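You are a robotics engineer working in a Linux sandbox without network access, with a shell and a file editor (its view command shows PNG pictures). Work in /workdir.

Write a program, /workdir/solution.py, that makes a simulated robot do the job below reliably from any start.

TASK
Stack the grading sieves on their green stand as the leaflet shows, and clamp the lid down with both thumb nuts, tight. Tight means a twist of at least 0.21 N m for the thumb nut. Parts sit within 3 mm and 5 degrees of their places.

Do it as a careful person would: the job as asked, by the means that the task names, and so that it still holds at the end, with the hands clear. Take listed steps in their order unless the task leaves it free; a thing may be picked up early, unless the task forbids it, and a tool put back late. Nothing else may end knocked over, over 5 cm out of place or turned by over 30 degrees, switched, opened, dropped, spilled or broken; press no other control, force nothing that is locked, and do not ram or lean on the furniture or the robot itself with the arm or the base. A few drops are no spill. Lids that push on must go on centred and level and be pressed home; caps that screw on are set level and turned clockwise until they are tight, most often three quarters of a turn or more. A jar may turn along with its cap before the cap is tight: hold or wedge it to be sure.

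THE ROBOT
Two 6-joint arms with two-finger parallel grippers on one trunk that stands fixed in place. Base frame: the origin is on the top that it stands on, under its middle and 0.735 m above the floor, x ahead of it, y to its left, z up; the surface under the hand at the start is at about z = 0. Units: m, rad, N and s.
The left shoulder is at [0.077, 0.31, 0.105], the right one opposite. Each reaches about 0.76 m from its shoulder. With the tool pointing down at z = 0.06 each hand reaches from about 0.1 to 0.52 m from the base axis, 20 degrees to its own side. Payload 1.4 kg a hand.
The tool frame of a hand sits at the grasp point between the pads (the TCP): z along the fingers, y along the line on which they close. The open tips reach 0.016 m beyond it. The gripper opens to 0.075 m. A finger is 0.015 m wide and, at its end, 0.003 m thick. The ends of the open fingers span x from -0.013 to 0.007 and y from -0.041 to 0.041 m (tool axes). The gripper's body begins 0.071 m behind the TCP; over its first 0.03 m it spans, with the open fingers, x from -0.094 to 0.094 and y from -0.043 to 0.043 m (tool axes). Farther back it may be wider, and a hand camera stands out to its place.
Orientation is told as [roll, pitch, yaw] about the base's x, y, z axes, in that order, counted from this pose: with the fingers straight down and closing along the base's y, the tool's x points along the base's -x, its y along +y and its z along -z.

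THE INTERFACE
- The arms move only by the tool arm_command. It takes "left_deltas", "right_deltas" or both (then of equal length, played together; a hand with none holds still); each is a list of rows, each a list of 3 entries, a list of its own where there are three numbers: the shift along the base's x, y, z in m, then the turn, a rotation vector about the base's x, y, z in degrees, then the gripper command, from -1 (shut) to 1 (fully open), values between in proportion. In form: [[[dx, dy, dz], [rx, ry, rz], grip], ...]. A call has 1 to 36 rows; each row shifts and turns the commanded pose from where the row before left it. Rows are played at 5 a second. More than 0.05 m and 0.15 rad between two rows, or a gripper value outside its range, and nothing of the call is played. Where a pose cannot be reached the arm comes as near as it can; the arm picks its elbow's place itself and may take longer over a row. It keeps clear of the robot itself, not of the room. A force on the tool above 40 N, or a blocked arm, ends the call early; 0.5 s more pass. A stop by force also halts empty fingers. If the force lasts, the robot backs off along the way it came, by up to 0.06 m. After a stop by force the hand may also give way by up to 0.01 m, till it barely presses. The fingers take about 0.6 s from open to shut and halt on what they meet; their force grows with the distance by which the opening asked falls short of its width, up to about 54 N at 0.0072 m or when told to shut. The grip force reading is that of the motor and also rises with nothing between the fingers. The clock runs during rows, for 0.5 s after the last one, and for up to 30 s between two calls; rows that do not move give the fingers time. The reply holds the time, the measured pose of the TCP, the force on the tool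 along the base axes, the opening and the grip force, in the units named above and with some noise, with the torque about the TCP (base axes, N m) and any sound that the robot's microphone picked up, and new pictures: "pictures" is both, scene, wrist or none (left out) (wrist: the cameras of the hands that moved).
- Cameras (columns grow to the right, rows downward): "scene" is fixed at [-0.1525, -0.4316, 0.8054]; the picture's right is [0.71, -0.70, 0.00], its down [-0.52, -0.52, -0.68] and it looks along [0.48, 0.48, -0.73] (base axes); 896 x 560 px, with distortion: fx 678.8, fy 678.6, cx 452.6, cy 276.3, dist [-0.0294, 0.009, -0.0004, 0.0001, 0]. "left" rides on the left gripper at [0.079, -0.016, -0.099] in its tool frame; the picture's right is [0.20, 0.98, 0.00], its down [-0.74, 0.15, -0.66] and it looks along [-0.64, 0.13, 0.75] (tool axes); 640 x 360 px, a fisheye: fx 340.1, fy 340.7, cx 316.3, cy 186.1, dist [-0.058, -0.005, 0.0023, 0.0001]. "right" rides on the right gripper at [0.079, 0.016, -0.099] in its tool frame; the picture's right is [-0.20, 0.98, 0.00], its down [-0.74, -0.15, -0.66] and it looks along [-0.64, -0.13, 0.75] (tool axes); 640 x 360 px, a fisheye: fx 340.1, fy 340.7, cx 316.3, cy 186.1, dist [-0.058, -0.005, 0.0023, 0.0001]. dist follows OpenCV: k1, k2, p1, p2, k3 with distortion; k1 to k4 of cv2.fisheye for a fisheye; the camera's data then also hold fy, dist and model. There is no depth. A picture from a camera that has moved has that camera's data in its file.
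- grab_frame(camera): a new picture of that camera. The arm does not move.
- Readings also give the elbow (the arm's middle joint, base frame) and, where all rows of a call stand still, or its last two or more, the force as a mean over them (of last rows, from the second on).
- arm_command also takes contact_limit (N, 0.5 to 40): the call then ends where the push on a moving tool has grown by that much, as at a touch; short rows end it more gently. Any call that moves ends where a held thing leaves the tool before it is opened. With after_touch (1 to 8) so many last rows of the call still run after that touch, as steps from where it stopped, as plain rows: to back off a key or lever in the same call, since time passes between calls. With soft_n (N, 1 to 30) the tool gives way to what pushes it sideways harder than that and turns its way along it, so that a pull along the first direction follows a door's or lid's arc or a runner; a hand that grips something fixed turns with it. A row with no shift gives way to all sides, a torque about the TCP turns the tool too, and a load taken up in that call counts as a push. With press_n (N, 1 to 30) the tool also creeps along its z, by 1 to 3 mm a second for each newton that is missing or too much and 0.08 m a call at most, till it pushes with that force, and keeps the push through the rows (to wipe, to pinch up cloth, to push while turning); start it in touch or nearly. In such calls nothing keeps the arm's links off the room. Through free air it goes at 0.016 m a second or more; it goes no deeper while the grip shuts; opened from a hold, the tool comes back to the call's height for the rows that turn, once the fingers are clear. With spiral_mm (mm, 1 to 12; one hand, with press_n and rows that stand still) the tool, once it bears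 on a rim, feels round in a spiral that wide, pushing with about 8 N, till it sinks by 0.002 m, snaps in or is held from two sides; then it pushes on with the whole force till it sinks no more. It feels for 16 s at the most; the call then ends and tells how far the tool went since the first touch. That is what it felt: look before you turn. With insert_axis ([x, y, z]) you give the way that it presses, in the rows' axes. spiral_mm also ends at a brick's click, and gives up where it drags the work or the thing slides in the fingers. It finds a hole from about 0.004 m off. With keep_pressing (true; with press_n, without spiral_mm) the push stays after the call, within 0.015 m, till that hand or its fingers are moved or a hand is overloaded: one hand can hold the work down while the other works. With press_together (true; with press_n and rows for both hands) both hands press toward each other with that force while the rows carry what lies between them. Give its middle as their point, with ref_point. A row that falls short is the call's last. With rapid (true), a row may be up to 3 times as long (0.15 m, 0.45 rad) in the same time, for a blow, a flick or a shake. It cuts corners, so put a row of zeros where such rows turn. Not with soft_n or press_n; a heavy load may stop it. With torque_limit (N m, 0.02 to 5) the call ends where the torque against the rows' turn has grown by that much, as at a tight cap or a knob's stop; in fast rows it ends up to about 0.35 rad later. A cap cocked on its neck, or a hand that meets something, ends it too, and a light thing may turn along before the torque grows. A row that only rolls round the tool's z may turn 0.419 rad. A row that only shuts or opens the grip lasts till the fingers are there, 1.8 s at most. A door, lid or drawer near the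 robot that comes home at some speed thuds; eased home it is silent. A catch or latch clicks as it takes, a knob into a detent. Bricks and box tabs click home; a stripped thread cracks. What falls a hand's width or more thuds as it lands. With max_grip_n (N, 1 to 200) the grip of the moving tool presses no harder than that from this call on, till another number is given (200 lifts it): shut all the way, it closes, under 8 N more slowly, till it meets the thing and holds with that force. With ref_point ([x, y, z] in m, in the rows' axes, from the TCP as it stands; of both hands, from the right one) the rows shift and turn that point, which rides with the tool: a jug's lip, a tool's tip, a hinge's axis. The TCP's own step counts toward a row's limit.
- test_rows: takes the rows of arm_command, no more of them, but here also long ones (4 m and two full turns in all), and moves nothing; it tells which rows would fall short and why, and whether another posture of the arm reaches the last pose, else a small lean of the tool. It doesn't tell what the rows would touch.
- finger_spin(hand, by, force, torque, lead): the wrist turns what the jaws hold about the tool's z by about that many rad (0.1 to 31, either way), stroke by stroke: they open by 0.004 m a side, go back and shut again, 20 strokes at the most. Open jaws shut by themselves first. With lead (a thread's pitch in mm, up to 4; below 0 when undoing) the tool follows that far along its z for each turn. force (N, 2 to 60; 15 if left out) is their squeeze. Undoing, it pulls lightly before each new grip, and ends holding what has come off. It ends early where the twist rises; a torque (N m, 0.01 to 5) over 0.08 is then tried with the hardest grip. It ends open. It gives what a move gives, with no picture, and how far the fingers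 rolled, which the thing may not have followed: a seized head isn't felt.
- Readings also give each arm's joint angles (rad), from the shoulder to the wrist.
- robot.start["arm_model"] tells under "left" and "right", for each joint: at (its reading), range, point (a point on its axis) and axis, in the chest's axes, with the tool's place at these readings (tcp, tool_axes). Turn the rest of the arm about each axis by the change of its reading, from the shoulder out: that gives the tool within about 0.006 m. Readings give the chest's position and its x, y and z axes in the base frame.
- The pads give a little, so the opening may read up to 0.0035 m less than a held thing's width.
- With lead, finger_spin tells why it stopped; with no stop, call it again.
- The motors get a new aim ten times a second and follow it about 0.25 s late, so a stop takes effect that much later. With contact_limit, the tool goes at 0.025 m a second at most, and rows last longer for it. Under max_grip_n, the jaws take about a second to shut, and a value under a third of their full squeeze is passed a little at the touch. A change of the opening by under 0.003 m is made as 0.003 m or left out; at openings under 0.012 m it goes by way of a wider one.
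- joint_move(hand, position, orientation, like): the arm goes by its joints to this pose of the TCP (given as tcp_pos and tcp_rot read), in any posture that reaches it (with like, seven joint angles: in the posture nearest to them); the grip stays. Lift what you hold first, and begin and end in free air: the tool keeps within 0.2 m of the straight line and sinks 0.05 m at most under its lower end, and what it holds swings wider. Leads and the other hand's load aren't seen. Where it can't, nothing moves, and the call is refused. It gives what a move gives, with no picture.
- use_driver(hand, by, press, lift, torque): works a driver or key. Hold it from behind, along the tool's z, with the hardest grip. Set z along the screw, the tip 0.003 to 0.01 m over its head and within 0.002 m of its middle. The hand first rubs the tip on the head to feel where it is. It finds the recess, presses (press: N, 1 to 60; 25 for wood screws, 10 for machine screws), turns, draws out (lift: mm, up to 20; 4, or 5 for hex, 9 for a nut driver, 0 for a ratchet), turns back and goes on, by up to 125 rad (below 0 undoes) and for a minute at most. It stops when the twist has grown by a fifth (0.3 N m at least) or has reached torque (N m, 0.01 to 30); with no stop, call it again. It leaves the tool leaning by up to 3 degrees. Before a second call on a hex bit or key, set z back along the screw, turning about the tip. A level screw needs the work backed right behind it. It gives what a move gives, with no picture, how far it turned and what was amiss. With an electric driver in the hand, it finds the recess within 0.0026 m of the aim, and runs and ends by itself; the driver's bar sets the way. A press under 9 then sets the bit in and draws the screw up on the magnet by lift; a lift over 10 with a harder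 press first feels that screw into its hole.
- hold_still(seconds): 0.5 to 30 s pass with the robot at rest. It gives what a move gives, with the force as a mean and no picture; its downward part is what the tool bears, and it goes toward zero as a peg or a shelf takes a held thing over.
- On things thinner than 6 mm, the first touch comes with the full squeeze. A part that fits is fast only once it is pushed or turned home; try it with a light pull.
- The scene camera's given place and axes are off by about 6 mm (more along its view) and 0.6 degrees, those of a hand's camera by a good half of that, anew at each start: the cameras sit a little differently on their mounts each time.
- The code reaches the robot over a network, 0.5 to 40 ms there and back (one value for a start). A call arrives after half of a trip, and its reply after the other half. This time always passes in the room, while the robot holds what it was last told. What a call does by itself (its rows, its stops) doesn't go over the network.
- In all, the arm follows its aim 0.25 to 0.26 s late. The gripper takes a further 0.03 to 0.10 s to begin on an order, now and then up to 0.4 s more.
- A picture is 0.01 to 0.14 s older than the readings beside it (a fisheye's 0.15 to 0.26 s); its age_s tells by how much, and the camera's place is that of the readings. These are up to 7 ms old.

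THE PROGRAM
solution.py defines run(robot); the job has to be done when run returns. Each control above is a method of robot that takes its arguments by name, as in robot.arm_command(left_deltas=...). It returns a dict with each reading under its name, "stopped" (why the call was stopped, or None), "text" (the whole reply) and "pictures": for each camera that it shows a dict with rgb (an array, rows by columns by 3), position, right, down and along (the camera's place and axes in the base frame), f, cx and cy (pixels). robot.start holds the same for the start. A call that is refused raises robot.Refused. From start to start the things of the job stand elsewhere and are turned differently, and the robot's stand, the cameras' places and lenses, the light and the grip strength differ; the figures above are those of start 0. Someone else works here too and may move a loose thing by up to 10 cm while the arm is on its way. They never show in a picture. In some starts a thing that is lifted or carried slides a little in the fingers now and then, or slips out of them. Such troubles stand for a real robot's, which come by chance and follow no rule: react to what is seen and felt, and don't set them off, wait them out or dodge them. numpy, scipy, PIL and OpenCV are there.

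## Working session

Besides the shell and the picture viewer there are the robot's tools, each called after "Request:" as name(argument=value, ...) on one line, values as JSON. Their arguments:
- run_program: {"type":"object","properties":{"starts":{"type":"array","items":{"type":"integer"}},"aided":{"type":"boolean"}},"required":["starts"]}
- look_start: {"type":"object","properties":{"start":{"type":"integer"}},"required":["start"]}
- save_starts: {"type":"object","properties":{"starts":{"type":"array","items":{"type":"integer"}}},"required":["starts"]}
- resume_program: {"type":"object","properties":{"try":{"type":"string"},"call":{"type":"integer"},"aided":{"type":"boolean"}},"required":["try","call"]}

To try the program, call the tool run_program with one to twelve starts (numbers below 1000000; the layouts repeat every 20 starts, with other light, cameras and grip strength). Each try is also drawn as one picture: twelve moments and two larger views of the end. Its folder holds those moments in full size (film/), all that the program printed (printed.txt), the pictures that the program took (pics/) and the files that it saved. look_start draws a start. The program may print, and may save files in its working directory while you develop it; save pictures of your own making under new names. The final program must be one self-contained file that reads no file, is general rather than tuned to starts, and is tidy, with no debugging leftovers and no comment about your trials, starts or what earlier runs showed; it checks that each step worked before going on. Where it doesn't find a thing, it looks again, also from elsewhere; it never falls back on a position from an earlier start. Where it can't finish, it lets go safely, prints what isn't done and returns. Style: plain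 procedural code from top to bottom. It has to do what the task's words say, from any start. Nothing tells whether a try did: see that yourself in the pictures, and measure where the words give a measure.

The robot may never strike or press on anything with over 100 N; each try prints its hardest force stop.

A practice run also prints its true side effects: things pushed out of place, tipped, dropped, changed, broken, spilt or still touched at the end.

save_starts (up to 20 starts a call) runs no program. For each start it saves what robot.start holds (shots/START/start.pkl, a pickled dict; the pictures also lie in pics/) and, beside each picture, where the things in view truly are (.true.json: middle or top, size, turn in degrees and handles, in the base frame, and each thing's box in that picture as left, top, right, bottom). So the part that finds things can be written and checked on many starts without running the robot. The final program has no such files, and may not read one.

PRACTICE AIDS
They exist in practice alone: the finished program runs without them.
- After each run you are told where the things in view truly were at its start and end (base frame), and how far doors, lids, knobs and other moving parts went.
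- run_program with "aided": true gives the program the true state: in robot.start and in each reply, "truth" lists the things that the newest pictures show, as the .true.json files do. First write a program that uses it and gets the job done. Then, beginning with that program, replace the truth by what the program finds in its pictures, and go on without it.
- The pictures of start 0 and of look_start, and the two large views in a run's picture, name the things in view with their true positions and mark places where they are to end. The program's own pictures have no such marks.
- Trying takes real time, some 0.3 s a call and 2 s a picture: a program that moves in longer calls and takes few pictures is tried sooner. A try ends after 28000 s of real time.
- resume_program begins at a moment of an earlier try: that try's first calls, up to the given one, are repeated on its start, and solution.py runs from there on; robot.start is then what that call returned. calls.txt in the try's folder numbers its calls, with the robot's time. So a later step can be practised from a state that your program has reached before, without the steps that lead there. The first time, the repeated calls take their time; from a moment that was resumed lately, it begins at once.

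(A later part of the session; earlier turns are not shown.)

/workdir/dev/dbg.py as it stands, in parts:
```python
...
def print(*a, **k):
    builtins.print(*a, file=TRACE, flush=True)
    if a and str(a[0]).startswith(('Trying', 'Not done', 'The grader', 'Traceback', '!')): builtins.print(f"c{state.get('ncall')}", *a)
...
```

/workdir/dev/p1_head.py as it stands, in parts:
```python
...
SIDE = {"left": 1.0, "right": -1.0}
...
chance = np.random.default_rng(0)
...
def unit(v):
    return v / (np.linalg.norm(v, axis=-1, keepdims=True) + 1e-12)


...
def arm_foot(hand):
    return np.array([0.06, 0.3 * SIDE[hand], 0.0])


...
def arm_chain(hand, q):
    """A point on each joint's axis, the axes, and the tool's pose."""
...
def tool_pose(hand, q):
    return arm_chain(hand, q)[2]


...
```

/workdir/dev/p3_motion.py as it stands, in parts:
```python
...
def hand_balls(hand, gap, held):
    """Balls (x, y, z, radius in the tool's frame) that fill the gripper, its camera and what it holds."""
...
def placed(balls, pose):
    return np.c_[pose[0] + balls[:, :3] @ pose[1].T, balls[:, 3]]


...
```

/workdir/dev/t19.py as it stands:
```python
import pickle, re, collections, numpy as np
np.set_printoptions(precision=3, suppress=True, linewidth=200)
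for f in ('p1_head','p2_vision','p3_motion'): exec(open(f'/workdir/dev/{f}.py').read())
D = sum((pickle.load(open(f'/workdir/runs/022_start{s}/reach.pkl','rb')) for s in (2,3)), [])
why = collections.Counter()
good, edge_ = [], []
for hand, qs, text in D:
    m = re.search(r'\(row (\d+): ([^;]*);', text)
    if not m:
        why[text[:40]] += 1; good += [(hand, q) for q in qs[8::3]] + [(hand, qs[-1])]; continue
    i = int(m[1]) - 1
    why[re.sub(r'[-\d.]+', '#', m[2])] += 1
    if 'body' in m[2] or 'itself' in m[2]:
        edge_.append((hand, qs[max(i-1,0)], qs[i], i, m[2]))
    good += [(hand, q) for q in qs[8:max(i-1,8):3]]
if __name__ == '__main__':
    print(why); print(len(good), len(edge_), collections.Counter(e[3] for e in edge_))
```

View /workdir/pics/m.png

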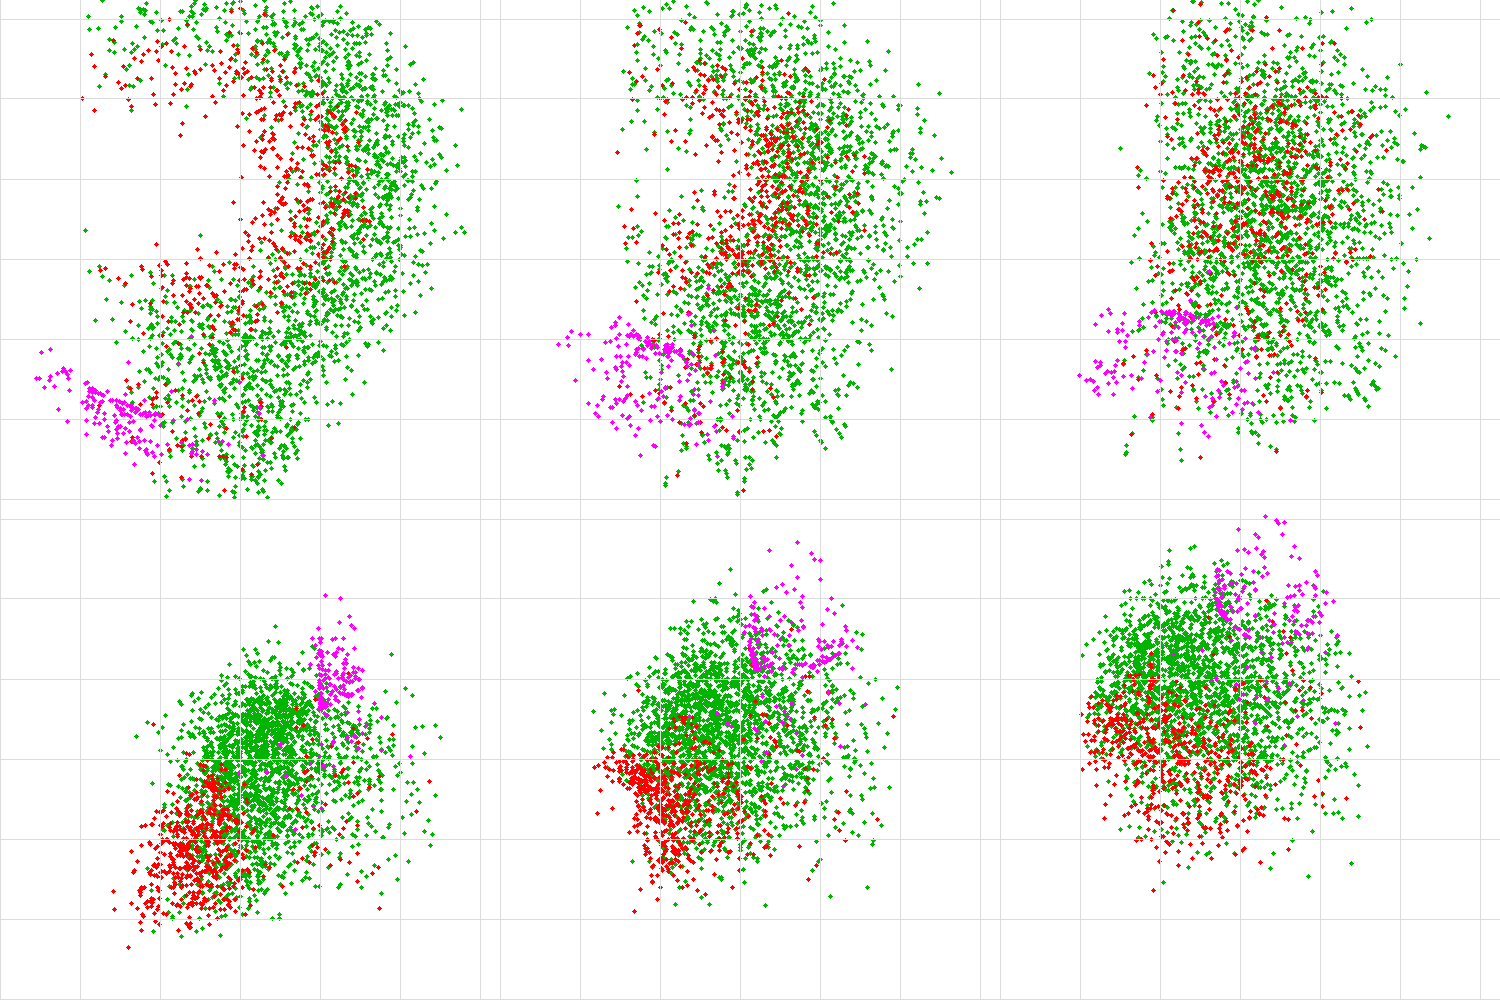

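```bash
cd /workdir; cat > /tmp/a.py <<'E'
exec(open('/workdir/dev/t19.py').read().replace("__name__ == '__main__'", "0"))
def balls(h, q):
    B = placed(hand_balls(h, 0.075, None), tool_pose(h, q)); B[:, 1] *= SIDE[h]; return B
G = np.array([balls(h, q) for h, q in good]); 
E0 = np.array([balls(e[0], e[1]) for e in edge_]); E1 = np.array([balls(e[0], e[2]) for e in edge_]); row = np.array([e[3] for e in edge_])
def foot(B, top, cx=.06):
    P = B[..., :3]
    return (np.sqrt((P[..., 0] - cx) ** 2 + (P[..., 1] - .3) ** 2 + np.maximum(P[..., 2] - top, 0) ** 2) - B[..., 3])
near = foot(E1, .11).min(1) < .13
print('near foot', near.sum(), 'other', (~near).sum())
for top in (.05, .08, .1, .12, .14):
  for cx in (.06, .075):
    e, g = foot(E1[near], top, cx).min(1), foot(G, top, cx).min(1)
    print(top, cx, 'edge pct', np.percentile(e, [0, 5, 25, 50, 75, 95, 99, 100]), 'good pct', np.percentile(g, [0, .2, 1, 3]))
d = foot(E1[near], .1); print(collections.Counter(d.argmin(1)).most_common(12))
own = hand_balls('left', .075, None)
for i, n in collections.Counter(d.argmin(1)).most_common(12): print(i, own[i], n, np.percentile(d.min(1)[d.argmin(1) == i], [0, 25, 50, 75, 100]))
# others
for e, B in list(zip(edge_, E1)):
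    if foot(B, .11).min() >= .13:
        r = np.hypot(B[:, 0], B[:, 1]) - B[:, 3]; i = r.argmin()
        if e[3] > 7 or chance.random() < .2: print(e[0], e[3], e[2], 'closest to axis', B[i, :3], r[i].round(3), 'min y', (B[:,1]-B[:,3]).min().round(3), 'min z', (B[:,2]-B[:,3]).min().round(3))
E
python3 /tmp/a.py | cut -c1-200 | head -130
```

```text
near foot 499 other 230
0.05 0.06 edge pct [0.01  0.046 0.072 0.085 0.096 0.114 0.13  0.168] good pct [0.034 0.056 0.076 0.093]
0.05 0.075 edge pct [-0.001  0.033  0.063  0.081  0.092  0.111  0.126  0.166] good pct [0.021 0.041 0.064 0.084]
0.08 0.06 edge pct [0.01  0.046 0.062 0.07  0.079 0.095 0.107 0.146] good pct [0.034 0.055 0.07  0.082]
0.08 0.075 edge pct [-0.001  0.033  0.053  0.065  0.075  0.094  0.108  0.145] good pct [0.021 0.041 0.06  0.073]
0.1 0.06 edge pct [0.01  0.045 0.055 0.061 0.07  0.093 0.104 0.134] good pct [0.034 0.054 0.066 0.075]
0.1 0.075 edge pct [-0.001  0.033  0.047  0.055  0.066  0.088  0.106  0.134] good pct [0.021 0.041 0.057 0.066]
0.12 0.06 edge pct [0.01  0.037 0.048 0.056 0.065 0.092 0.102 0.126] good pct [0.034 0.047 0.058 0.067]
0.12 0.075 edge pct [-0.001  0.027  0.041  0.048  0.06   0.088  0.103  0.124] good pct [0.021 0.038 0.051 0.059]
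0.14 0.06 edge pct [0.01  0.027 0.043 0.053 0.063 0.087 0.102 0.126] good pct [0.029 0.038 0.047 0.058]
0.14 0.075 edge pct [-0.001  0.019  0.034  0.046  0.056  0.086  0.103  0.12 ] good pct [0.02  0.031 0.041 0.052]
[(np.int64(52), 182), (np.int64(31), 38), (np.int64(15), 36), (np.int64(27), 33), (np.int64(11), 33), (np.int64(0), 25), (np.int64(16), 24), (np.int64(30), 16), (np.int64(8), 13), (np.int64(24), 12), 
52 [ 0.086 -0.017 -0.107  0.02 ] 182 [0.024 0.054 0.06  0.07  0.134]
31 [-0.085 -0.05  -0.074  0.013] 38 [0.012 0.052 0.059 0.066 0.095]
15 [-0.085  0.05  -0.074  0.013] 36 [0.023 0.049 0.057 0.069 0.098]
27 [-0.004 -0.051 -0.055  0.012] 33 [0.041 0.061 0.066 0.077 0.09 ]
11 [-0.004  0.051 -0.055  0.012] 33 [0.052 0.06  0.063 0.067 0.085]
0 [0.004 0.04  0.012 0.003] 25 [0.034 0.047 0.055 0.074 0.099]
16 [ 0.004 -0.04   0.012  0.003] 24 [0.034 0.048 0.054 0.064 0.103]
30 [-0.074 -0.05  -0.063  0.014] 16 [0.032 0.061 0.065 0.073 0.126]
8 [-0.002  0.049 -0.038  0.01 ] 13 [0.027 0.06  0.066 0.087 0.101]
24 [-0.002 -0.049 -0.038  0.01 ] 12 [0.052 0.057 0.063 0.085 0.12 ]
14 [-0.074  0.05  -0.063  0.014] 11 [0.01  0.065 0.069 0.083 0.1  ]
13 [-0.054  0.05  -0.054  0.013] 10 [0.056 0.06  0.065 0.069 0.084]
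left 5 [-1.848 -0.1    1.4    1.3   -0.093 -0.15 ] closest to axis [-0.005 -0.008  0.357] -0.004 min y -0.052 min z 0.247
left 25 [-1.483 -0.097  1.762  1.072 -0.73  -1.545] closest to axis [-0.002 -0.007  0.302] -0.006 min y -0.082 min z 0.166
left 5 [-1.692 -0.1    1.4    1.3    0.068  1.448] closest to axis [-0.011  0.002  0.351] -0.002 min y -0.069 min z 0.246
left 23 [-1.3   -0.146  2.168  0.693 -0.543 -0.588] closest to axis [0.036 0.002 0.192] 0.022 min y -0.06 min z 0.068
left 33 [-1.047  0.161  2.252  0.646 -1.022  0.684] closest to axis [ 0.034 -0.024  0.107] 0.039 min y -0.052 min z 0.032
left 33 [-1.57   0.015  2.188  0.385  0.563  1.234] closest to axis [-0.017 -0.036  0.095] 0.019 min y -0.113 min z 0.036
left 6 [-1.456 -0.015  1.545  1.344 -1.173 -0.768] closest to axis [-0.002 -0.007  0.37 ] -0.006 min y -0.071 min z 0.228
left 6 [-1.577 -0.161  1.762  0.882 -0.385  1.268] closest to axis [0.002 0.001 0.236] -0.008 min y -0.09 min z 0.204
left 5 [-1.478 -0.1    1.4    1.3   -0.85   1.869] closest to axis [-0.004  0.005  0.411] -0.007 min y -0.06 min z 0.316
left 5 [-1.619 -0.1    1.4    1.3   -0.666  0.848] closest to axis [0.009 0.025 0.386] -0.005 min y -0.053 min z 0.278
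left 6 [-1.337  0.07   1.789  1.252 -1.015  0.014] closest to axis [0.006 0.001 0.266] -0.005 min y -0.063 min z 0.151
left 22 [-1.634 -0.63   2.281  0.738 -0.535 -1.566] closest to axis [ 0.    -0.     0.216] -0.006 min y -0.014 min z 0.144
left 35 [-1.357  0.292  2.156  0.205 -0.607  0.474] closest to axis [0.018 0.044 0.086] 0.028 min y -0.134 min z -0.025
left 22 [-1.105 -0.184  2.487  0.152 -1.072 -0.552] closest to axis [0.025 0.011 0.089] 0.025 min y -0.041 min z 0.034
left 16 [-1.193 -0.095  2.167  0.948 -1.102  1.057] closest to axis [ 0.    -0.007  0.214] 0.001 min y -0.037 min z 0.119
left 5 [-1.899 -0.1    1.4    1.3    0.851  1.554] closest to axis [ 0.    -0.004  0.356] -0.009 min y -0.081 min z 0.273
left 15 [-1.753  0.182  1.933  0.425  0.842 -1.968] closest to axis [-0.003 -0.045  0.228] 0.013 min y -0.174 min z 0.118
left 11 [-1.671 -0.055  1.529  1.151 -0.165  0.948] closest to axis [ 0.019 -0.007  0.335] -0.011 min y -0.091 min z 0.204
left 10 [-1.633  0.203  1.927  1.184  0.384  0.188] closest to axis [0.041 0.001 0.211] 0.009 min y -0.047 min z 0.035
left 21 [-1.384 -0.368  2.425  0.216 -0.439  1.457] closest to axis [ 0.012 -0.007  0.125] 0.007 min y -0.074 min z 0.112
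left 25 [-1.078  0.243  2.097  0.956 -1.145 -0.603] closest to axis [0.018 0.03  0.102] 0.032 min y -0.051 min z 0.034
left 13 [-1.254 -0.047  1.953  0.807 -0.993  0.064] closest to axis [ 0.004 -0.001  0.225] -0.004 min y -0.073 min z 0.137
left 28 [-1.264  0.117  1.98   0.752 -0.928 -0.129] closest to axis [ 0.013 -0.012  0.157] 0.01 min y -0.095 min z 0.073
left 4 [-1.502 -0.1    1.433  1.283 -0.646  1.444] closest to axis [-0.008 -0.006  0.393] -0.003 min y -0.065 min z 0.293
left 12 [-1.367 -0.41   2.105  0.876 -0.556  1.155] closest to axis [0.004 0.001 0.246] -0.004 min y -0.021 min z 0.166
left 18 [-1.482 -0.05   1.918  1.101 -0.472 -0.941] closest to axis [ 0.012 -0.001  0.221] -0.001 min y -0.064 min z 0.095
left 6 [-1.802 -0.269  1.789  1.016  0.248  1.129] closest to axis [ 0.007 -0.008  0.318] -0.002 min y -0.049 min z 0.189
left 24 [-1.65  -0.219  1.885  0.815 -0.091 -0.296] closest to axis [0.002 0.01  0.258] -0.003 min y -0.072 min z 0.164
left 9 [-1.298 -0.07   1.711  1.223 -1.104  0.481] closest to axis [ 0.    -0.001  0.33 ] -0.009 min y -0.059 min z 0.232
left 25 [-0.932  0.137  2.579  0.033 -1.083  1.801] closest to axis [0.048 0.008 0.058] 0.046 min y -0.052 min z 0.001
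left 5 [-1.623 -0.1    1.4    1.3   -1.142 -1.131] closest to axis [-0.017 -0.001  0.363] 0.004 min y -0.035 min z 0.264
left 15 [-1.421 -0.451  2.174  0.849 -0.276  0.92 ] closest to axis [-0.002  0.008  0.181] 0.004 min y -0.013 min z 0.126
left 5 [-1.57  -0.1    1.4    1.3   -0.726 -0.114] closest to axis [-0.001 -0.001  0.295] -0.007 min y -0.055 min z 0.263
left 17 [-1.321 -0.508  2.165  0.914 -0.948  1.695] closest to axis [0.004 0.02  0.272] 0.013 min y 0.007 min z 0.201
left 5 [-1.583 -0.1    1.4    1.3   -0.381  0.014] closest to axis [-0.007  0.001  0.372] -0.006 min y -0.053 min z 0.245
left 27 [-1.049 -0.033  2.457  0.357 -0.979  1.987] closest to axis [ 0.025 -0.003  0.102] 0.023 min y -0.064 min z 0.058
left 6 [-1.541  0.078  1.819  1.198 -0.203  0.476] closest to axis [-0.009 -0.003  0.158] -0.001 min y -0.072 min z 0.09
right 5 [ 1.756 -0.1    1.4    1.3    0.768  0.976] closest to axis [-0.022  0.003  0.344] 0.009 min y -0.036 min z 0.268
right 22 [1.277 0.317 1.829 1.428 0.825 1.749] closest to axis [0.054 0.007 0.181] 0.042 min y -0.064 min z 0.046
right 15 [ 1.483 -0.203  1.841  1.187  0.247 -1.663] closest to axis [ 0.028 -0.     0.273] 0.015 min y -0.04 min z 0.17
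right 6 [1.639 0.063 1.545 1.306 0.639 0.89 ] closest to axis [ 0.002 -0.008  0.299] -0.023 min y -0.088 min z 0.169
right 30 [ 1.336 -0.229  2.544  0.107  0.793  1.823] closest to axis [0.025 0.007 0.189] 0.013 min y -0.084 min z 0.04
right 30 [ 1.281 -0.261  2.17   0.932  1.181  1.162] closest to axis [ 0.003 -0.007  0.152] 0.004 min y -0.019 min z 0.104
right 8 [ 1.863  0.013  1.723  0.732 -0.68   0.936] closest to axis [-0.018 -0.028  0.311] 0.001 min y -0.131 min z 0.189
right 13 [ 1.875 -0.258  2.093  0.773 -0.952 -0.262] closest to axis [0.027 0.01  0.284] 0.009 min y -0.044 min z 0.144
right 12 [ 1.261  0.     1.808  1.199  1.146 -0.04 ] closest to axis [ 0.    -0.002  0.273] -0.005 min y -0.053 min z 0.18
right 17 [ 1.498  0.26   1.64   1.318  0.304 -0.722] closest to axis [ 0.022 -0.009  0.19 ] 0.011 min y -0.105 min z 0.097
left 5 [-1.754 -0.1    1.4    1.3   -0.621  1.801] closest to axis [-0.015  0.006  0.346] 0.003 min y -0.046 min z 0.304
left 5 [-1.758 -0.1    1.4    1.3   -0.569  0.19 ] closest to axis [-0.017  0.004  0.35 ] 0.004 min y -0.041 min z 0.254
left 30 [-1.748  0.006  2.112  0.528  0.918 -0.121] closest to axis [0.008 0.007 0.227] -0.021 min y -0.089 min z 0.081
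left 31 [-1.419 -0.541  2.155  0.676 -1.116 -0.814] closest to axis [0.001 0.009 0.255] 0.001 min y -0.005 min z 0.169
left 4 [-1.535 -0.1    1.433  1.283 -0.792  1.262] closest to axis [-0.01  -0.004  0.392] -0.003 min y -0.062 min z 0.297
left 29 [-1.648 -0.257  2.483  0.112  0.338 -0.439] closest to axis [ 0.007 -0.022  0.144] 0.01 min y -0.051 min z 0.04
left 25 [-1.305 -0.036  2.307  0.044 -1.006  1.813] closest to axis [ 0.003 -0.01   0.163] 0.0 min y -0.107 min z 0.102
left 12 [-1.563 -0.229  1.856  0.788 -0.628 -1.272] closest to axis [-0.003  0.005  0.3  ] -0.008 min y -0.097 min z 0.192
left 29 [-1.753  0.073  1.965  0.841  1.103 -0.776] closest to axis [0.005 0.001 0.24 ] -0.027 min y -0.098 min z 0.129
left 5 [-1.745 -0.1    1.4    1.3   -0.849  1.147] closest to axis [-0.016  0.011  0.379] -0.001 min y -0.041 min z 0.308
left 5 [-1.82  -0.1    1.4    1.3   -0.51  -0.232] closest to axis [-0.016  0.017  0.306] 0.011 min y -0.047 min z 0.251
left 5 [-1.718 -0.1    1.4    1.3   -0.338  1.292] closest to axis [-0.001  0.024  0.378] -0.008 min y -0.06 min z 0.264
left 9 [-1.292  0.043  1.87   1.229 -0.491  0.772] closest to axis [ 0.003 -0.003  0.141] 0.001 min y -0.059 min z 0.111
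left 8 [-1.35   0.066  1.489  1.252 -1.083  0.847] closest to axis [-0.001  0.     0.277] -0.007 min y -0.102 min z 0.251
left 20 [-1.325 -0.215  2.339  0.38  -0.906 -1.637] closest to axis [0.029 0.006 0.118] 0.023 min y -0.088 min z 0.081
left 6 [-1.433  0.095  1.769  1.237 -1.033  1.826] closest to axis [-0.002  0.009  0.273] -0.003 min y -0.084 min z 0.177
left 4 [-1.558 -0.1    1.433  1.283 -0.864  0.85 ] closest to axis [-0.004  0.     0.376] -0.009 min y -0.054 min z 0.292
left 13 [-1.163  0.102  2.039  0.953 -1.066  1.565] closest to axis [0.002 0.002 0.168] -0.002 min y -0.077 min z 0.116
left 5 [-1.845 -0.1    1.4    1.3   -0.342  0.032] closest to axis [-0.012  0.008  0.315] 0.003 min y -0.044 min z 0.244
left 34 [-1.314 -0.013  2.248  0.348 -0.051  1.28 ] closest to axis [ 0.007 -0.02   0.147] 0.001 min y -0.106 min z 0.022
left 5 [-1.519 -0.1    1.4    1.3   -0.783  0.057] closest to axis [0.004 0.005 0.385] -0.007 min y -0.051 min z 0.268
left 23 [-1.853 -0.17   2.107  0.515  0.886  0.729] closest to axis [0.004 0.019 0.261] -0.012 min y -0.084 min z 0.114
left 16 [-1.421  0.089  1.763  1.268  0.39   1.349] closest to axis [0.006 0.001 0.179] -0.014 min y -0.056 min z 0.095
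left 5 [-1.603 -0.1    1.4    1.3   -0.868 -1.278] closest to axis [0.008 0.004 0.35 ] -0.004 min y -0.054 min z 0.269
left 13 [-1.697 -0.027  1.568  1.096  0.6    0.865] closest to axis [0.023 0.011 0.371] -0.006 min y -0.103 min z 0.205
left 34 [-1.151  0.086  2.328  0.157 -0.985 -0.695] closest to axis [ 0.047 -0.022  0.052] 0.047 min y -0.088 min z 0.006
left 5 [-1.813 -0.1    1.4    1.3   -0.189 -1.91 ] closest to axis [0.003 0.002 0.283] -0.005 min y -0.082 min z 0.254
left 6 [-1.537  0.019  1.518  1.225 -0.616  1.229] closest to axis [0.005 0.002 0.249] -0.004 min y -0.098 min z 0.228
left 32 [-1.855 -0.404  2.61   0.168  0.791 -1.849] closest to axis [0.004 0.006 0.149] -0.006 min y -0.04 min z 0.083
left 32 [-1.733 -0.008  2.247 -0.11   0.928  0.933] closest to axis [ 0.01  -0.006  0.225] -0.02 min y -0.159 min z 0.083
left 22 [-1.55  -0.586  2.07   0.927 -0.826 -1.437] closest to axis [-0.007  0.018  0.276] 0.011 min y 0.002 min z 0.204
left 30 [-1.309 -0.649  2.686  0.205 -0.529  1.454] closest to axis [ 0.008 -0.005  0.165] 0.004 min y -0.013 min z 0.093
left 28 [-1.737  0.024  2.173  0.779  0.914  0.848] closest to axis [0.015 0.031 0.201] 0.003 min y -0.065 min z 0.042
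left 6 [-1.445 -0.256  1.841  1.152 -0.916  1.396] closest to axis [-0.005 -0.001  0.322] -0.006 min y -0.029 min z 0.232
left 33 [-1.28   0.173  1.911  1.156 -0.439  1.143] closest to axis [0.003 0.009 0.227] -0.011 min y -0.059 min z 0.077
right 5 [ 1.634 -0.1    1.4    1.3    1.187  1.185] closest to axis [-0.013  0.04   0.408] 0.011 min y -0.033 min z 0.265
right 17 [ 1.207  0.19   1.826  1.36   0.954 -0.46 ] closest to axis [ 0.003 -0.007  0.203] 0.002 min y -0.072 min z 0.122
right 25 [ 1.411  0.333  1.735  0.99   0.488 -0.205] closest to axis [ 0.011 -0.046  0.143] 0.035 min y -0.132 min z 0.039
right 18 [ 1.31  -0.283  2.193  1.033  1.012  1.527] closest to axis [0.01  0.002 0.134] 0.008 min y -0.002 min z 0.098
right 12 [ 1.51  -0.092  1.865  0.772 -0.444 -0.91 ] closest to axis [0.001 0.004 0.194] -0.016 min y -0.102 min z 0.141
right 19 [ 1.564  0.229  1.76   1.37  -0.005  1.907] closest to axis [ 0.016 -0.01   0.153] 0.006 min y -0.059 min z 0.057
right 12 [ 1.489 -0.038  1.892  1.203  0.904 -1.508] closest to axis [ 0.004 -0.008  0.244] -0.004 min y -0.045 min z 0.176
```

```bash
cd /workdir; cat > /tmp/a.py <<'E'
exec(open('/workdir/dev/t19.py').read().replace("__name__ == '__main__'", "0"))
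def balls(h, q):
    B = placed(hand_balls(h, 0.075, None), tool_pose(h, q)); B[:, 1] *= SIDE[h]; return B
ok = lambda h, q: q[0] * SIDE[h] > -0.9 and q[0] * SIDE[h] < 1.0
good = [g for g in good if ok(*g)]; edge_ = [e for e in edge_ if ok(e[0], e[2])]
G = np.array([balls(h, q) for h, q in good]); 
E0 = np.array([balls(e[0], e[1]) for e in edge_]); E1 = np.array([balls(e[0], e[2]) for e in edge_]); row = np.array([e[3] for e in edge_])
def foot(B, top, cx=.06):
    P = B[..., :3]
    return (np.sqrt((P[..., 0] - cx) ** 2 + (P[..., 1] - .3) ** 2 + np.maximum(P[..., 2] - top, 0) ** 2) - B[..., 3])
print(len(E1))
for top in (.08, .1, .11, .12, .14):
  for cx in (.06,):
    e, g = foot(E1, top, cx).min(1), foot(G, top, cx).min(1)
    print(top, cx, 'edge pct', np.percentile(e, [0, 5, 25, 50, 75, 95, 99, 100]), 'good pct', np.percentile(g, [0, .2, 1, 3]))
d = foot(E1, .11); own = hand_balls('left', .075, None)
for j in np.argsort(-d.min(1))[:30]:
    i = d[j].argmin(); print(edge_[j][0], edge_[j][2], d[j, i].round(3), i, E1[j, i], 'minz', (E1[j,:,2]-E1[j,:,3]).min().round(3))
E
python3 /tmp/a.py | cut -c1-200 | head -130
```

```text
303
0.08 0.06 edge pct [0.01  0.041 0.06  0.069 0.077 0.09  0.104 0.12 ] good pct [0.034 0.047 0.067 0.078]
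0.1 0.06 edge pct [0.01  0.041 0.054 0.06  0.066 0.082 0.098 0.106] good pct [0.034 0.047 0.062 0.072]
0.11 0.06 edge pct [0.01  0.04  0.05  0.057 0.064 0.08  0.097 0.101] good pct [0.034 0.047 0.059 0.068]
0.12 0.06 edge pct [0.01  0.036 0.046 0.055 0.062 0.079 0.095 0.101] good pct [0.034 0.045 0.055 0.064]
0.14 0.06 edge pct [0.01  0.027 0.04  0.052 0.06  0.077 0.095 0.101] good pct [0.029 0.034 0.045 0.056]
left [-0.837  0.477  2.307  1.375 -0.705  0.421] 0.101 8 [0.075 0.19  0.081 0.01 ] minz 0.003
left [-0.855 -0.091  2.631  0.806 -0.893  1.929] 0.098 15 [0.078 0.19  0.067 0.013] minz 0.008
right [ 0.809 -0.121  2.624  0.209  1.044  0.132] 0.098 52 [0.096 0.188 0.057 0.02 ] minz 0.001
left [ 0.809 -0.108  2.359  1.386  0.96   0.031] 0.097 52 [0.066 0.359 0.211 0.02 ] minz 0.079
left [ 0.578  0.22   2.527  0.96   0.885 -1.583] 0.095 31 [0.117 0.392 0.048 0.013] minz -0.019
left [-0.582  0.455  2.55   0.853 -0.92   0.855] 0.095 14 [ 0.114  0.206 -0.017  0.014] minz -0.045
left [ 0.75  -0.095  2.415  1.429 -1.184 -0.425] 0.093 52 [0.115 0.296 0.208 0.02 ] minz 0.086
right [ 0.63   0.165  2.546  1.186  1.049 -0.835] 0.092 31 [0.107 0.206 0.047 0.013] minz 0.025
right [ 0.452  0.077  2.534  1.136  0.962 -0.016] 0.09 27 [0.105 0.208 0.064 0.012] minz 0.013
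left [ 0.702 -0.137  2.547  1.101  0.68  -0.814] 0.086 27 [0.073 0.397 0.095 0.012] minz 0.039
left [ 0.802 -0.207  2.332  1.308  0.427  1.3  ] 0.086 8 [0.104 0.386 0.108 0.01 ] minz 0.026
left [-0.783 -0.134  2.347  1.352 -0.077  1.601] 0.082 13 [0.127 0.233 0.118 0.013] minz 0.022
left [-0.513  0.166  2.552  1.015 -0.799  1.301] 0.082 15 [0.124 0.23  0.041 0.013] minz -0.01
right [ 0.302 -0.765  2.471  1.416  1.004  0.215] 0.082 27 [0.102 0.221 0.139 0.012] minz 0.107
left [-0.762 -0.105  2.327  1.292 -0.284  0.143] 0.081 0 [0.106 0.23  0.049 0.003] minz 0.046
left [-0.247 -0.085  2.547  1.415  1.07  -0.077] 0.08 27 [0.129 0.36  0.119 0.012] minz 0.055
left [-0.529  0.124  2.521  0.976 -0.536  0.393] 0.079 8 [0.108 0.225 0.03  0.01 ] minz -0.008
left [0.739 0.251 2.303 1.238 0.055 0.288] 0.078 0 [0.092 0.375 0.025 0.003] minz 0.005
left [-0.577 -0.024  2.368  1.25  -0.368  0.25 ] 0.078 0 [0.098 0.228 0.041 0.003] minz 0.038
left [-0.844 -0.174  2.277  1.426  0.345  0.094] 0.077 16 [0.126 0.254 0.071 0.003] minz 0.068
left [-0.47  -0.393  2.804  0.683 -0.612  1.514] 0.077 15 [0.131 0.245 0.03  0.013] minz 0.008
right [-0.813  0.126  2.541  1.43   1.06   0.2  ] 0.077 27 [0.148 0.293 0.097 0.012] minz 0.033
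right [-0.447 -1.224  2.685  0.917  0.095 -0.907] 0.077 44 [0.146 0.319 0.129 0.013] minz 0.056
left [-0.463  0.163  2.504  1.208 -0.794  1.189] 0.076 15 [0.125 0.238 0.062 0.013] minz 0.007
right [ 0.17   0.319  2.503  1.068  0.677 -0.48 ] 0.076 27 [0.124 0.239 0.052 0.012] minz -0.016
left [0.818 0.166 2.28  1.333 0.628 0.316] 0.075 52 [0.122 0.35  0.161 0.02 ] minz 0.031
left [ 0.487 -0.718  2.267  1.423  0.757  0.199] 0.075 52 [0.049 0.305 0.204 0.02 ] minz 0.126
right [ 0.498 -0.537  2.787  0.2    1.015  0.158] 0.075 52 [0.108 0.219 0.058 0.02 ] minz 0.035
left [ 0.082 -0.619  2.317  1.363  0.795  0.097] 0.075 52 [0.059 0.322 0.202 0.02 ] minz 0.113
left [ 0.393  0.26   2.568  0.909  0.769 -0.378] 0.074 52 [0.093 0.383 0.139 0.02 ] minz -0.03
```

```bash
cd /workdir; cat >> /tmp/a.py <<'E'
print('-----')
def outward(h, q):
    p, R = tool_pose(h, q); return R[:2, 2] @ unit(p[:2] - arm_foot(h)[:2])
def upper(h, q, B):
    pts = arm_chain(h, q)[0] * [1, SIDE[h], 1]; a, b = pts[1], pts[2]; t = np.clip((B[:, :3] - a) @ (b - a) / .264 ** 2, 0, 1)
    return (np.linalg.norm(B[:, :3] - a - t[:, None] * (b - a), axis=1) - B[:, 3]).min()
for lo, hi in ((-1, -.2), (-.2, .2), (.2, 1)):
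    sel = [j for j, e in enumerate(edge_) if lo < outward(e[0], e[2]) <= hi]
    print(lo, hi, len(sel), np.percentile(d.min(1)[sel], [0, 5, 25, 50, 75, 95, 100]))
for j in np.argsort(-d.min(1)):
    if outward(edge_[j][0], edge_[j][2]) > 0 and d[j].min() > .06:
        i = d[j].argmin(); print(edge_[j][0], edge_[j][2], d[j, i].round(3), i, E1[j, i], 'upper', upper(edge_[j][0], edge_[j][2], E1[j]).round(3))
print(np.percentile([upper(h, q, B) for (h, q), B in zip(good, G)], [0, .1, 1, 5]))
E
python3 /tmp/a.py | cut -c1-200 | awk '/-----/{f=1} f'
```

```text
-----
-1 -0.2 40 [0.034 0.037 0.047 0.054 0.059 0.072 0.082]
-0.2 0.2 58 [0.027 0.046 0.056 0.062 0.066 0.08  0.101]
0.2 1 205 [0.01  0.042 0.049 0.056 0.063 0.081 0.098]
left [-0.837  0.477  2.307  1.375 -0.705  0.421] 0.101 8 [0.075 0.19  0.081 0.01 ] upper 0.083
left [-0.855 -0.091  2.631  0.806 -0.893  1.929] 0.098 15 [0.078 0.19  0.067 0.013] upper 0.089
right [ 0.809 -0.121  2.624  0.209  1.044  0.132] 0.098 52 [0.096 0.188 0.057 0.02 ] upper 0.091
left [ 0.809 -0.108  2.359  1.386  0.96   0.031] 0.097 52 [0.066 0.359 0.211 0.02 ] upper 0.032
left [ 0.578  0.22   2.527  0.96   0.885 -1.583] 0.095 31 [0.117 0.392 0.048 0.013] upper 0.094
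left [-0.582  0.455  2.55   0.853 -0.92   0.855] 0.095 14 [ 0.114  0.206 -0.017  0.014] upper 0.114
left [ 0.75  -0.095  2.415  1.429 -1.184 -0.425] 0.093 52 [0.115 0.296 0.208 0.02 ] upper 0.029
right [ 0.63   0.165  2.546  1.186  1.049 -0.835] 0.092 31 [0.107 0.206 0.047 0.013] upper 0.092
right [ 0.452  0.077  2.534  1.136  0.962 -0.016] 0.09 27 [0.105 0.208 0.064 0.012] upper 0.047
left [ 0.702 -0.137  2.547  1.101  0.68  -0.814] 0.086 27 [0.073 0.397 0.095 0.012] upper 0.073
left [-0.513  0.166  2.552  1.015 -0.799  1.301] 0.082 15 [0.124 0.23  0.041 0.013] upper 0.087
right [ 0.302 -0.765  2.471  1.416  1.004  0.215] 0.082 27 [0.102 0.221 0.139 0.012] upper 0.031
left [-0.247 -0.085  2.547  1.415  1.07  -0.077] 0.08 27 [0.129 0.36  0.119 0.012] upper 0.032
left [-0.529  0.124  2.521  0.976 -0.536  0.393] 0.079 8 [0.108 0.225 0.03  0.01 ] upper 0.082
left [-0.47  -0.393  2.804  0.683 -0.612  1.514] 0.077 15 [0.131 0.245 0.03  0.013] upper 0.081
right [-0.813  0.126  2.541  1.43   1.06   0.2  ] 0.077 27 [0.148 0.293 0.097 0.012] upper 0.03
right [-0.447 -1.224  2.685  0.917  0.095 -0.907] 0.077 44 [0.146 0.319 0.129 0.013] upper 0.059
left [-0.463  0.163  2.504  1.208 -0.794  1.189] 0.076 15 [0.125 0.238 0.062 0.013] upper 0.069
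right [ 0.17   0.319  2.503  1.068  0.677 -0.48 ] 0.076 27 [0.124 0.239 0.052 0.012] upper 0.078
left [0.818 0.166 2.28  1.333 0.628 0.316] 0.075 52 [0.122 0.35  0.161 0.02 ] upper 0.03
left [ 0.487 -0.718  2.267  1.423  0.757  0.199] 0.075 52 [0.049 0.305 0.204 0.02 ] upper 0.025
right [ 0.498 -0.537  2.787  0.2    1.015  0.158] 0.075 52 [0.108 0.219 0.058 0.02 ] upper 0.071
left [ 0.082 -0.619  2.317  1.363  0.795  0.097] 0.075 52 [0.059 0.322 0.202 0.02 ] upper 0.026
left [ 0.393  0.26   2.568  0.909  0.769 -0.378] 0.074 52 [0.093 0.383 0.139 0.02 ] upper 0.052
left [-0.152 -0.126  2.719  0.984 -0.904  0.571] 0.074 11 [0.091 0.22  0.07  0.012] upper 0.069
left [-0.486 -0.778  2.318  1.417 -0.148 -0.363] 0.073 19 [0.094 0.23  0.127 0.006] upper 0.024
left [ 0.24  -0.165  2.548  1.328  0.952 -0.127] 0.073 27 [0.099 0.376 0.106 0.012] upper 0.031
left [ 0.589 -0.783  2.315  1.389 -0.189 -0.396] 0.073 52 [0.033 0.31  0.199 0.02 ] upper 0.026
left [ 0.774 -1.135  2.63   0.997 -0.247  0.955] 0.072 11 [0.138 0.333 0.112 0.012] upper 0.054
left [-0.599  0.653  2.653  0.7   -1.169  1.354] 0.072 15 [ 0.068  0.215 -0.009  0.013] upper 0.12
left [ 0.958 -0.648  2.537  1.116  0.1   -1.222] 0.071 27 [0.078 0.381 0.107 0.012] upper 0.053
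left [-0.592  0.042  2.254  1.43  -1.145 -0.841] 0.071 52 [0.111 0.243 0.159 0.02 ] upper 0.035
right [-0.455 -1.281  2.901  0.636  0.142  0.879] 0.069 50 [0.125 0.332 0.181 0.032] upper 0.06
left [-0.248 -1.175  2.744  0.966  0.128  1.704] 0.069 15 [0.137 0.327 0.104 0.013] upper 0.053
left [ 0.612 -0.4    2.426  1.347 -0.536  1.487] 0.069 14 [0.136 0.325 0.13  0.014] upper 0.052
right [ 0.135 -0.587  2.376  1.306 -1.126 -0.174] 0.068 52 [0.072 0.335 0.19  0.02 ] upper 0.032
left [ 0.261 -0.84   2.572  1.274 -0.878  0.097] 0.067 11 [0.128 0.26  0.116 0.012] upper 0.05
right [ 0.863  0.299  2.479  1.188 -0.508  1.207] 0.067 14 [0.12  0.246 0.049 0.014] upper 0.068
left [ 0.049 -0.08   2.314  1.217 -0.575 -0.398] 0.067 52 [0.125 0.3   0.167 0.02 ] upper 0.03
left [-0.575 -0.954  2.689  0.988 -0.095 -1.794] 0.066 31 [0.098 0.23  0.104 0.013] upper 0.05
left [-0.109 -0.279  2.473  1.34  -0.71  -1.773] 0.066 27 [0.126 0.257 0.104 0.012] upper 0.049
left [-0.436 -0.189  2.593  1.22   0.858 -0.201] 0.066 27 [0.132 0.329 0.088 0.012] upper 0.032
right [-0.662 -1.077  2.587  1.11  -0.076  1.556] 0.066 14 [0.133 0.328 0.125 0.014] upper 0.047
left [-0.349 -0.949  2.676  0.993  0.099 -1.103] 0.066 27 [0.138 0.297 0.087 0.012] upper 0.05
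left [-0.223 -0.769  2.499  1.138  0.109  1.104] 0.066 11 [0.135 0.282 0.119 0.012] upper 0.047
left [ 0.03  -1.113  2.646  1.027  0.222 -1.641] 0.066 31 [0.137 0.286 0.118 0.013] upper 0.048
left [ 0.203 -0.269  2.384  1.43  -0.533 -0.092] 0.066 5 [0.132 0.282 0.095 0.008] upper 0.028
left [ 0.138 -0.537  2.497  1.169  0.275 -1.865] 0.066 31 [0.136 0.312 0.124 0.013] upper 0.047
left [ 0.635 -0.58   2.565  1.172 -0.612  0.224] 0.065 11 [0.135 0.317 0.095 0.012] upper 0.048
left [-0.244 -0.938  2.64   1.333 -1.059  0.07 ] 0.065 47 [0.075 0.23  0.141 0.013] upper 0.049
right [-0.82  -0.856  2.903  0.303 -0.688  0.482] 0.065 52 [0.037 0.382 0.068 0.02 ] upper 0.065
left [-0.765 -1.094  2.591  1.16  -0.678  0.274] 0.064 47 [0.072 0.231 0.143 0.013] upper 0.05
left [ 0.93  -0.91   2.283  1.394  0.602  0.207] 0.064 52 [0.049 0.282 0.192 0.02 ] upper 0.023
left [ 0.264 -0.774  2.597  1.432  1.037  1.864] 0.064 47 [0.095 0.365 0.133 0.013] upper 0.055
left [ 0.481 -0.114  2.275  1.329 -0.818 -0.72 ] 0.064 52 [0.117 0.337 0.16  0.02 ] upper 0.034
left [-0.225 -0.375  2.412  1.422  0.529 -1.731] 0.064 31 [0.126 0.304 0.15  0.013] upper 0.047
left [ 0.277 -0.766  2.478  1.24  -0.498  1.623] 0.064 15 [0.13  0.309 0.14  0.013] upper 0.049
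left [-0.281 -0.231  2.424  1.398 -0.601 -0.031] 0.064 8 [0.115 0.251 0.098 0.01 ] upper 0.035
right [-0.289 -1.17   2.637  1.371  0.949 -0.531] 0.064 28 [0.106 0.241 0.121 0.012] upper 0.058
left [ 0.919 -0.789  2.33   1.284 -0.62  -0.277] 0.063 52 [0.071 0.284 0.191 0.02 ] upper 0.027
left [-0.546 -0.932  2.559  1.15   0.383 -1.528] 0.063 30 [0.129 0.268 0.122 0.014] upper 0.045
left [ 0.163 -0.227  2.627  1.247 -0.825  0.513] 0.063 11 [0.107 0.242 0.104 0.012] upper 0.055
right [ 0.057 -0.004  2.666  1.092  0.983 -1.205] 0.063 31 [0.118 0.251 0.057 0.013] upper 0.065
left [ 0.253 -0.437  2.534  1.174 -0.491  0.599] 0.063 11 [0.133 0.282 0.101 0.012] upper 0.046
left [-0.694 -0.71   2.539  1.263 -0.547 -1.962] 0.063 28 [0.094 0.234 0.113 0.012] upper 0.045
left [ 0.842 -1.055  2.601  1.081  0.274 -1.661] 0.062 31 [0.116 0.348 0.125 0.013] upper 0.044
left [-0.487 -0.747  2.458  1.287 -1.087 -1.383] 0.062 52 [0.135 0.267 0.108 0.02 ] upper 0.042
left [ 0.613 -0.021  2.42   1.414  0.656  0.977] 0.062 52 [0.141 0.287 0.115 0.02 ] upper 0.049
left [-0.285 -0.846  2.696  0.976  0.437 -1.764] 0.062 31 [0.134 0.29  0.09  0.013] upper 0.044
left [-0.314  0.229  2.603  0.97  -0.657  1.229] 0.062 14 [0.118 0.252 0.025 0.014] upper 0.085
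left [ 0.689 -0.095  2.501  1.308 -0.679  1.52 ] 0.061 15 [0.13  0.326 0.107 0.013] upper 0.043
right [-0.143 -0.5    2.743  1.279 -1.068 -1.96 ] 0.061 44 [0.101 0.362 0.087 0.013] upper 0.052
left [ 0.032 -0.797  2.54   1.203 -0.636  1.542] 0.061 15 [0.13  0.282 0.127 0.013] upper 0.045
left [ 0.331 -0.324  2.331  1.269 -0.445 -0.578] 0.061 52 [0.095 0.339 0.171 0.02 ] upper 0.032
left [ 0.349 -0.607  2.531  1.228  0.611 -0.459] 0.061 27 [0.102 0.359 0.113 0.012] upper 0.046
left [ 0.516 -0.048  2.342  1.114  0.651  0.148] 0.061 52 [0.118 0.342 0.147 0.02 ] upper 0.034
right [ 0.389 -0.781  2.489  1.386  0.955  1.553] 0.06 52 [0.14  0.296 0.104 0.02 ] upper 0.042
right [-0.689 -0.338  2.342  1.243 -0.508 -0.082] 0.06 52 [0.086 0.328 0.181 0.02 ] upper 0.022
right [ 0.871 -0.656  2.557  1.166 -0.509 -1.268] 0.06 27 [0.127 0.273 0.105 0.012] upper 0.043
right [ 0.25  -0.674  2.401  1.319 -0.14  -1.296] 0.06 24 [0.124 0.274 0.123 0.01 ] upper 0.042
left [-0.9   -1.003  2.385  1.323 -0.304  0.389] 0.06 8 [0.09  0.245 0.142 0.01 ] upper 0.047
left [-0.039 -0.784  2.327  1.406 -0.146  0.319] 0.06 5 [0.125 0.305 0.131 0.008] upper 0.042
left [ 0.089 -0.949  2.839  1.01   0.981 -1.46 ] 0.06 49 [0.136 0.333 0.15  0.032] upper 0.046
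right [ 0.512 -0.385  2.402  1.156  1.158  1.016] 0.06 52 [0.122 0.25  0.11  0.02 ] upper 0.041
left [-0.814 -0.88   2.494  1.28  -0.625  1.453] 0.06 15 [0.092 0.242 0.141 0.013] upper 0.046
[0.03  0.035 0.045 0.058]
```

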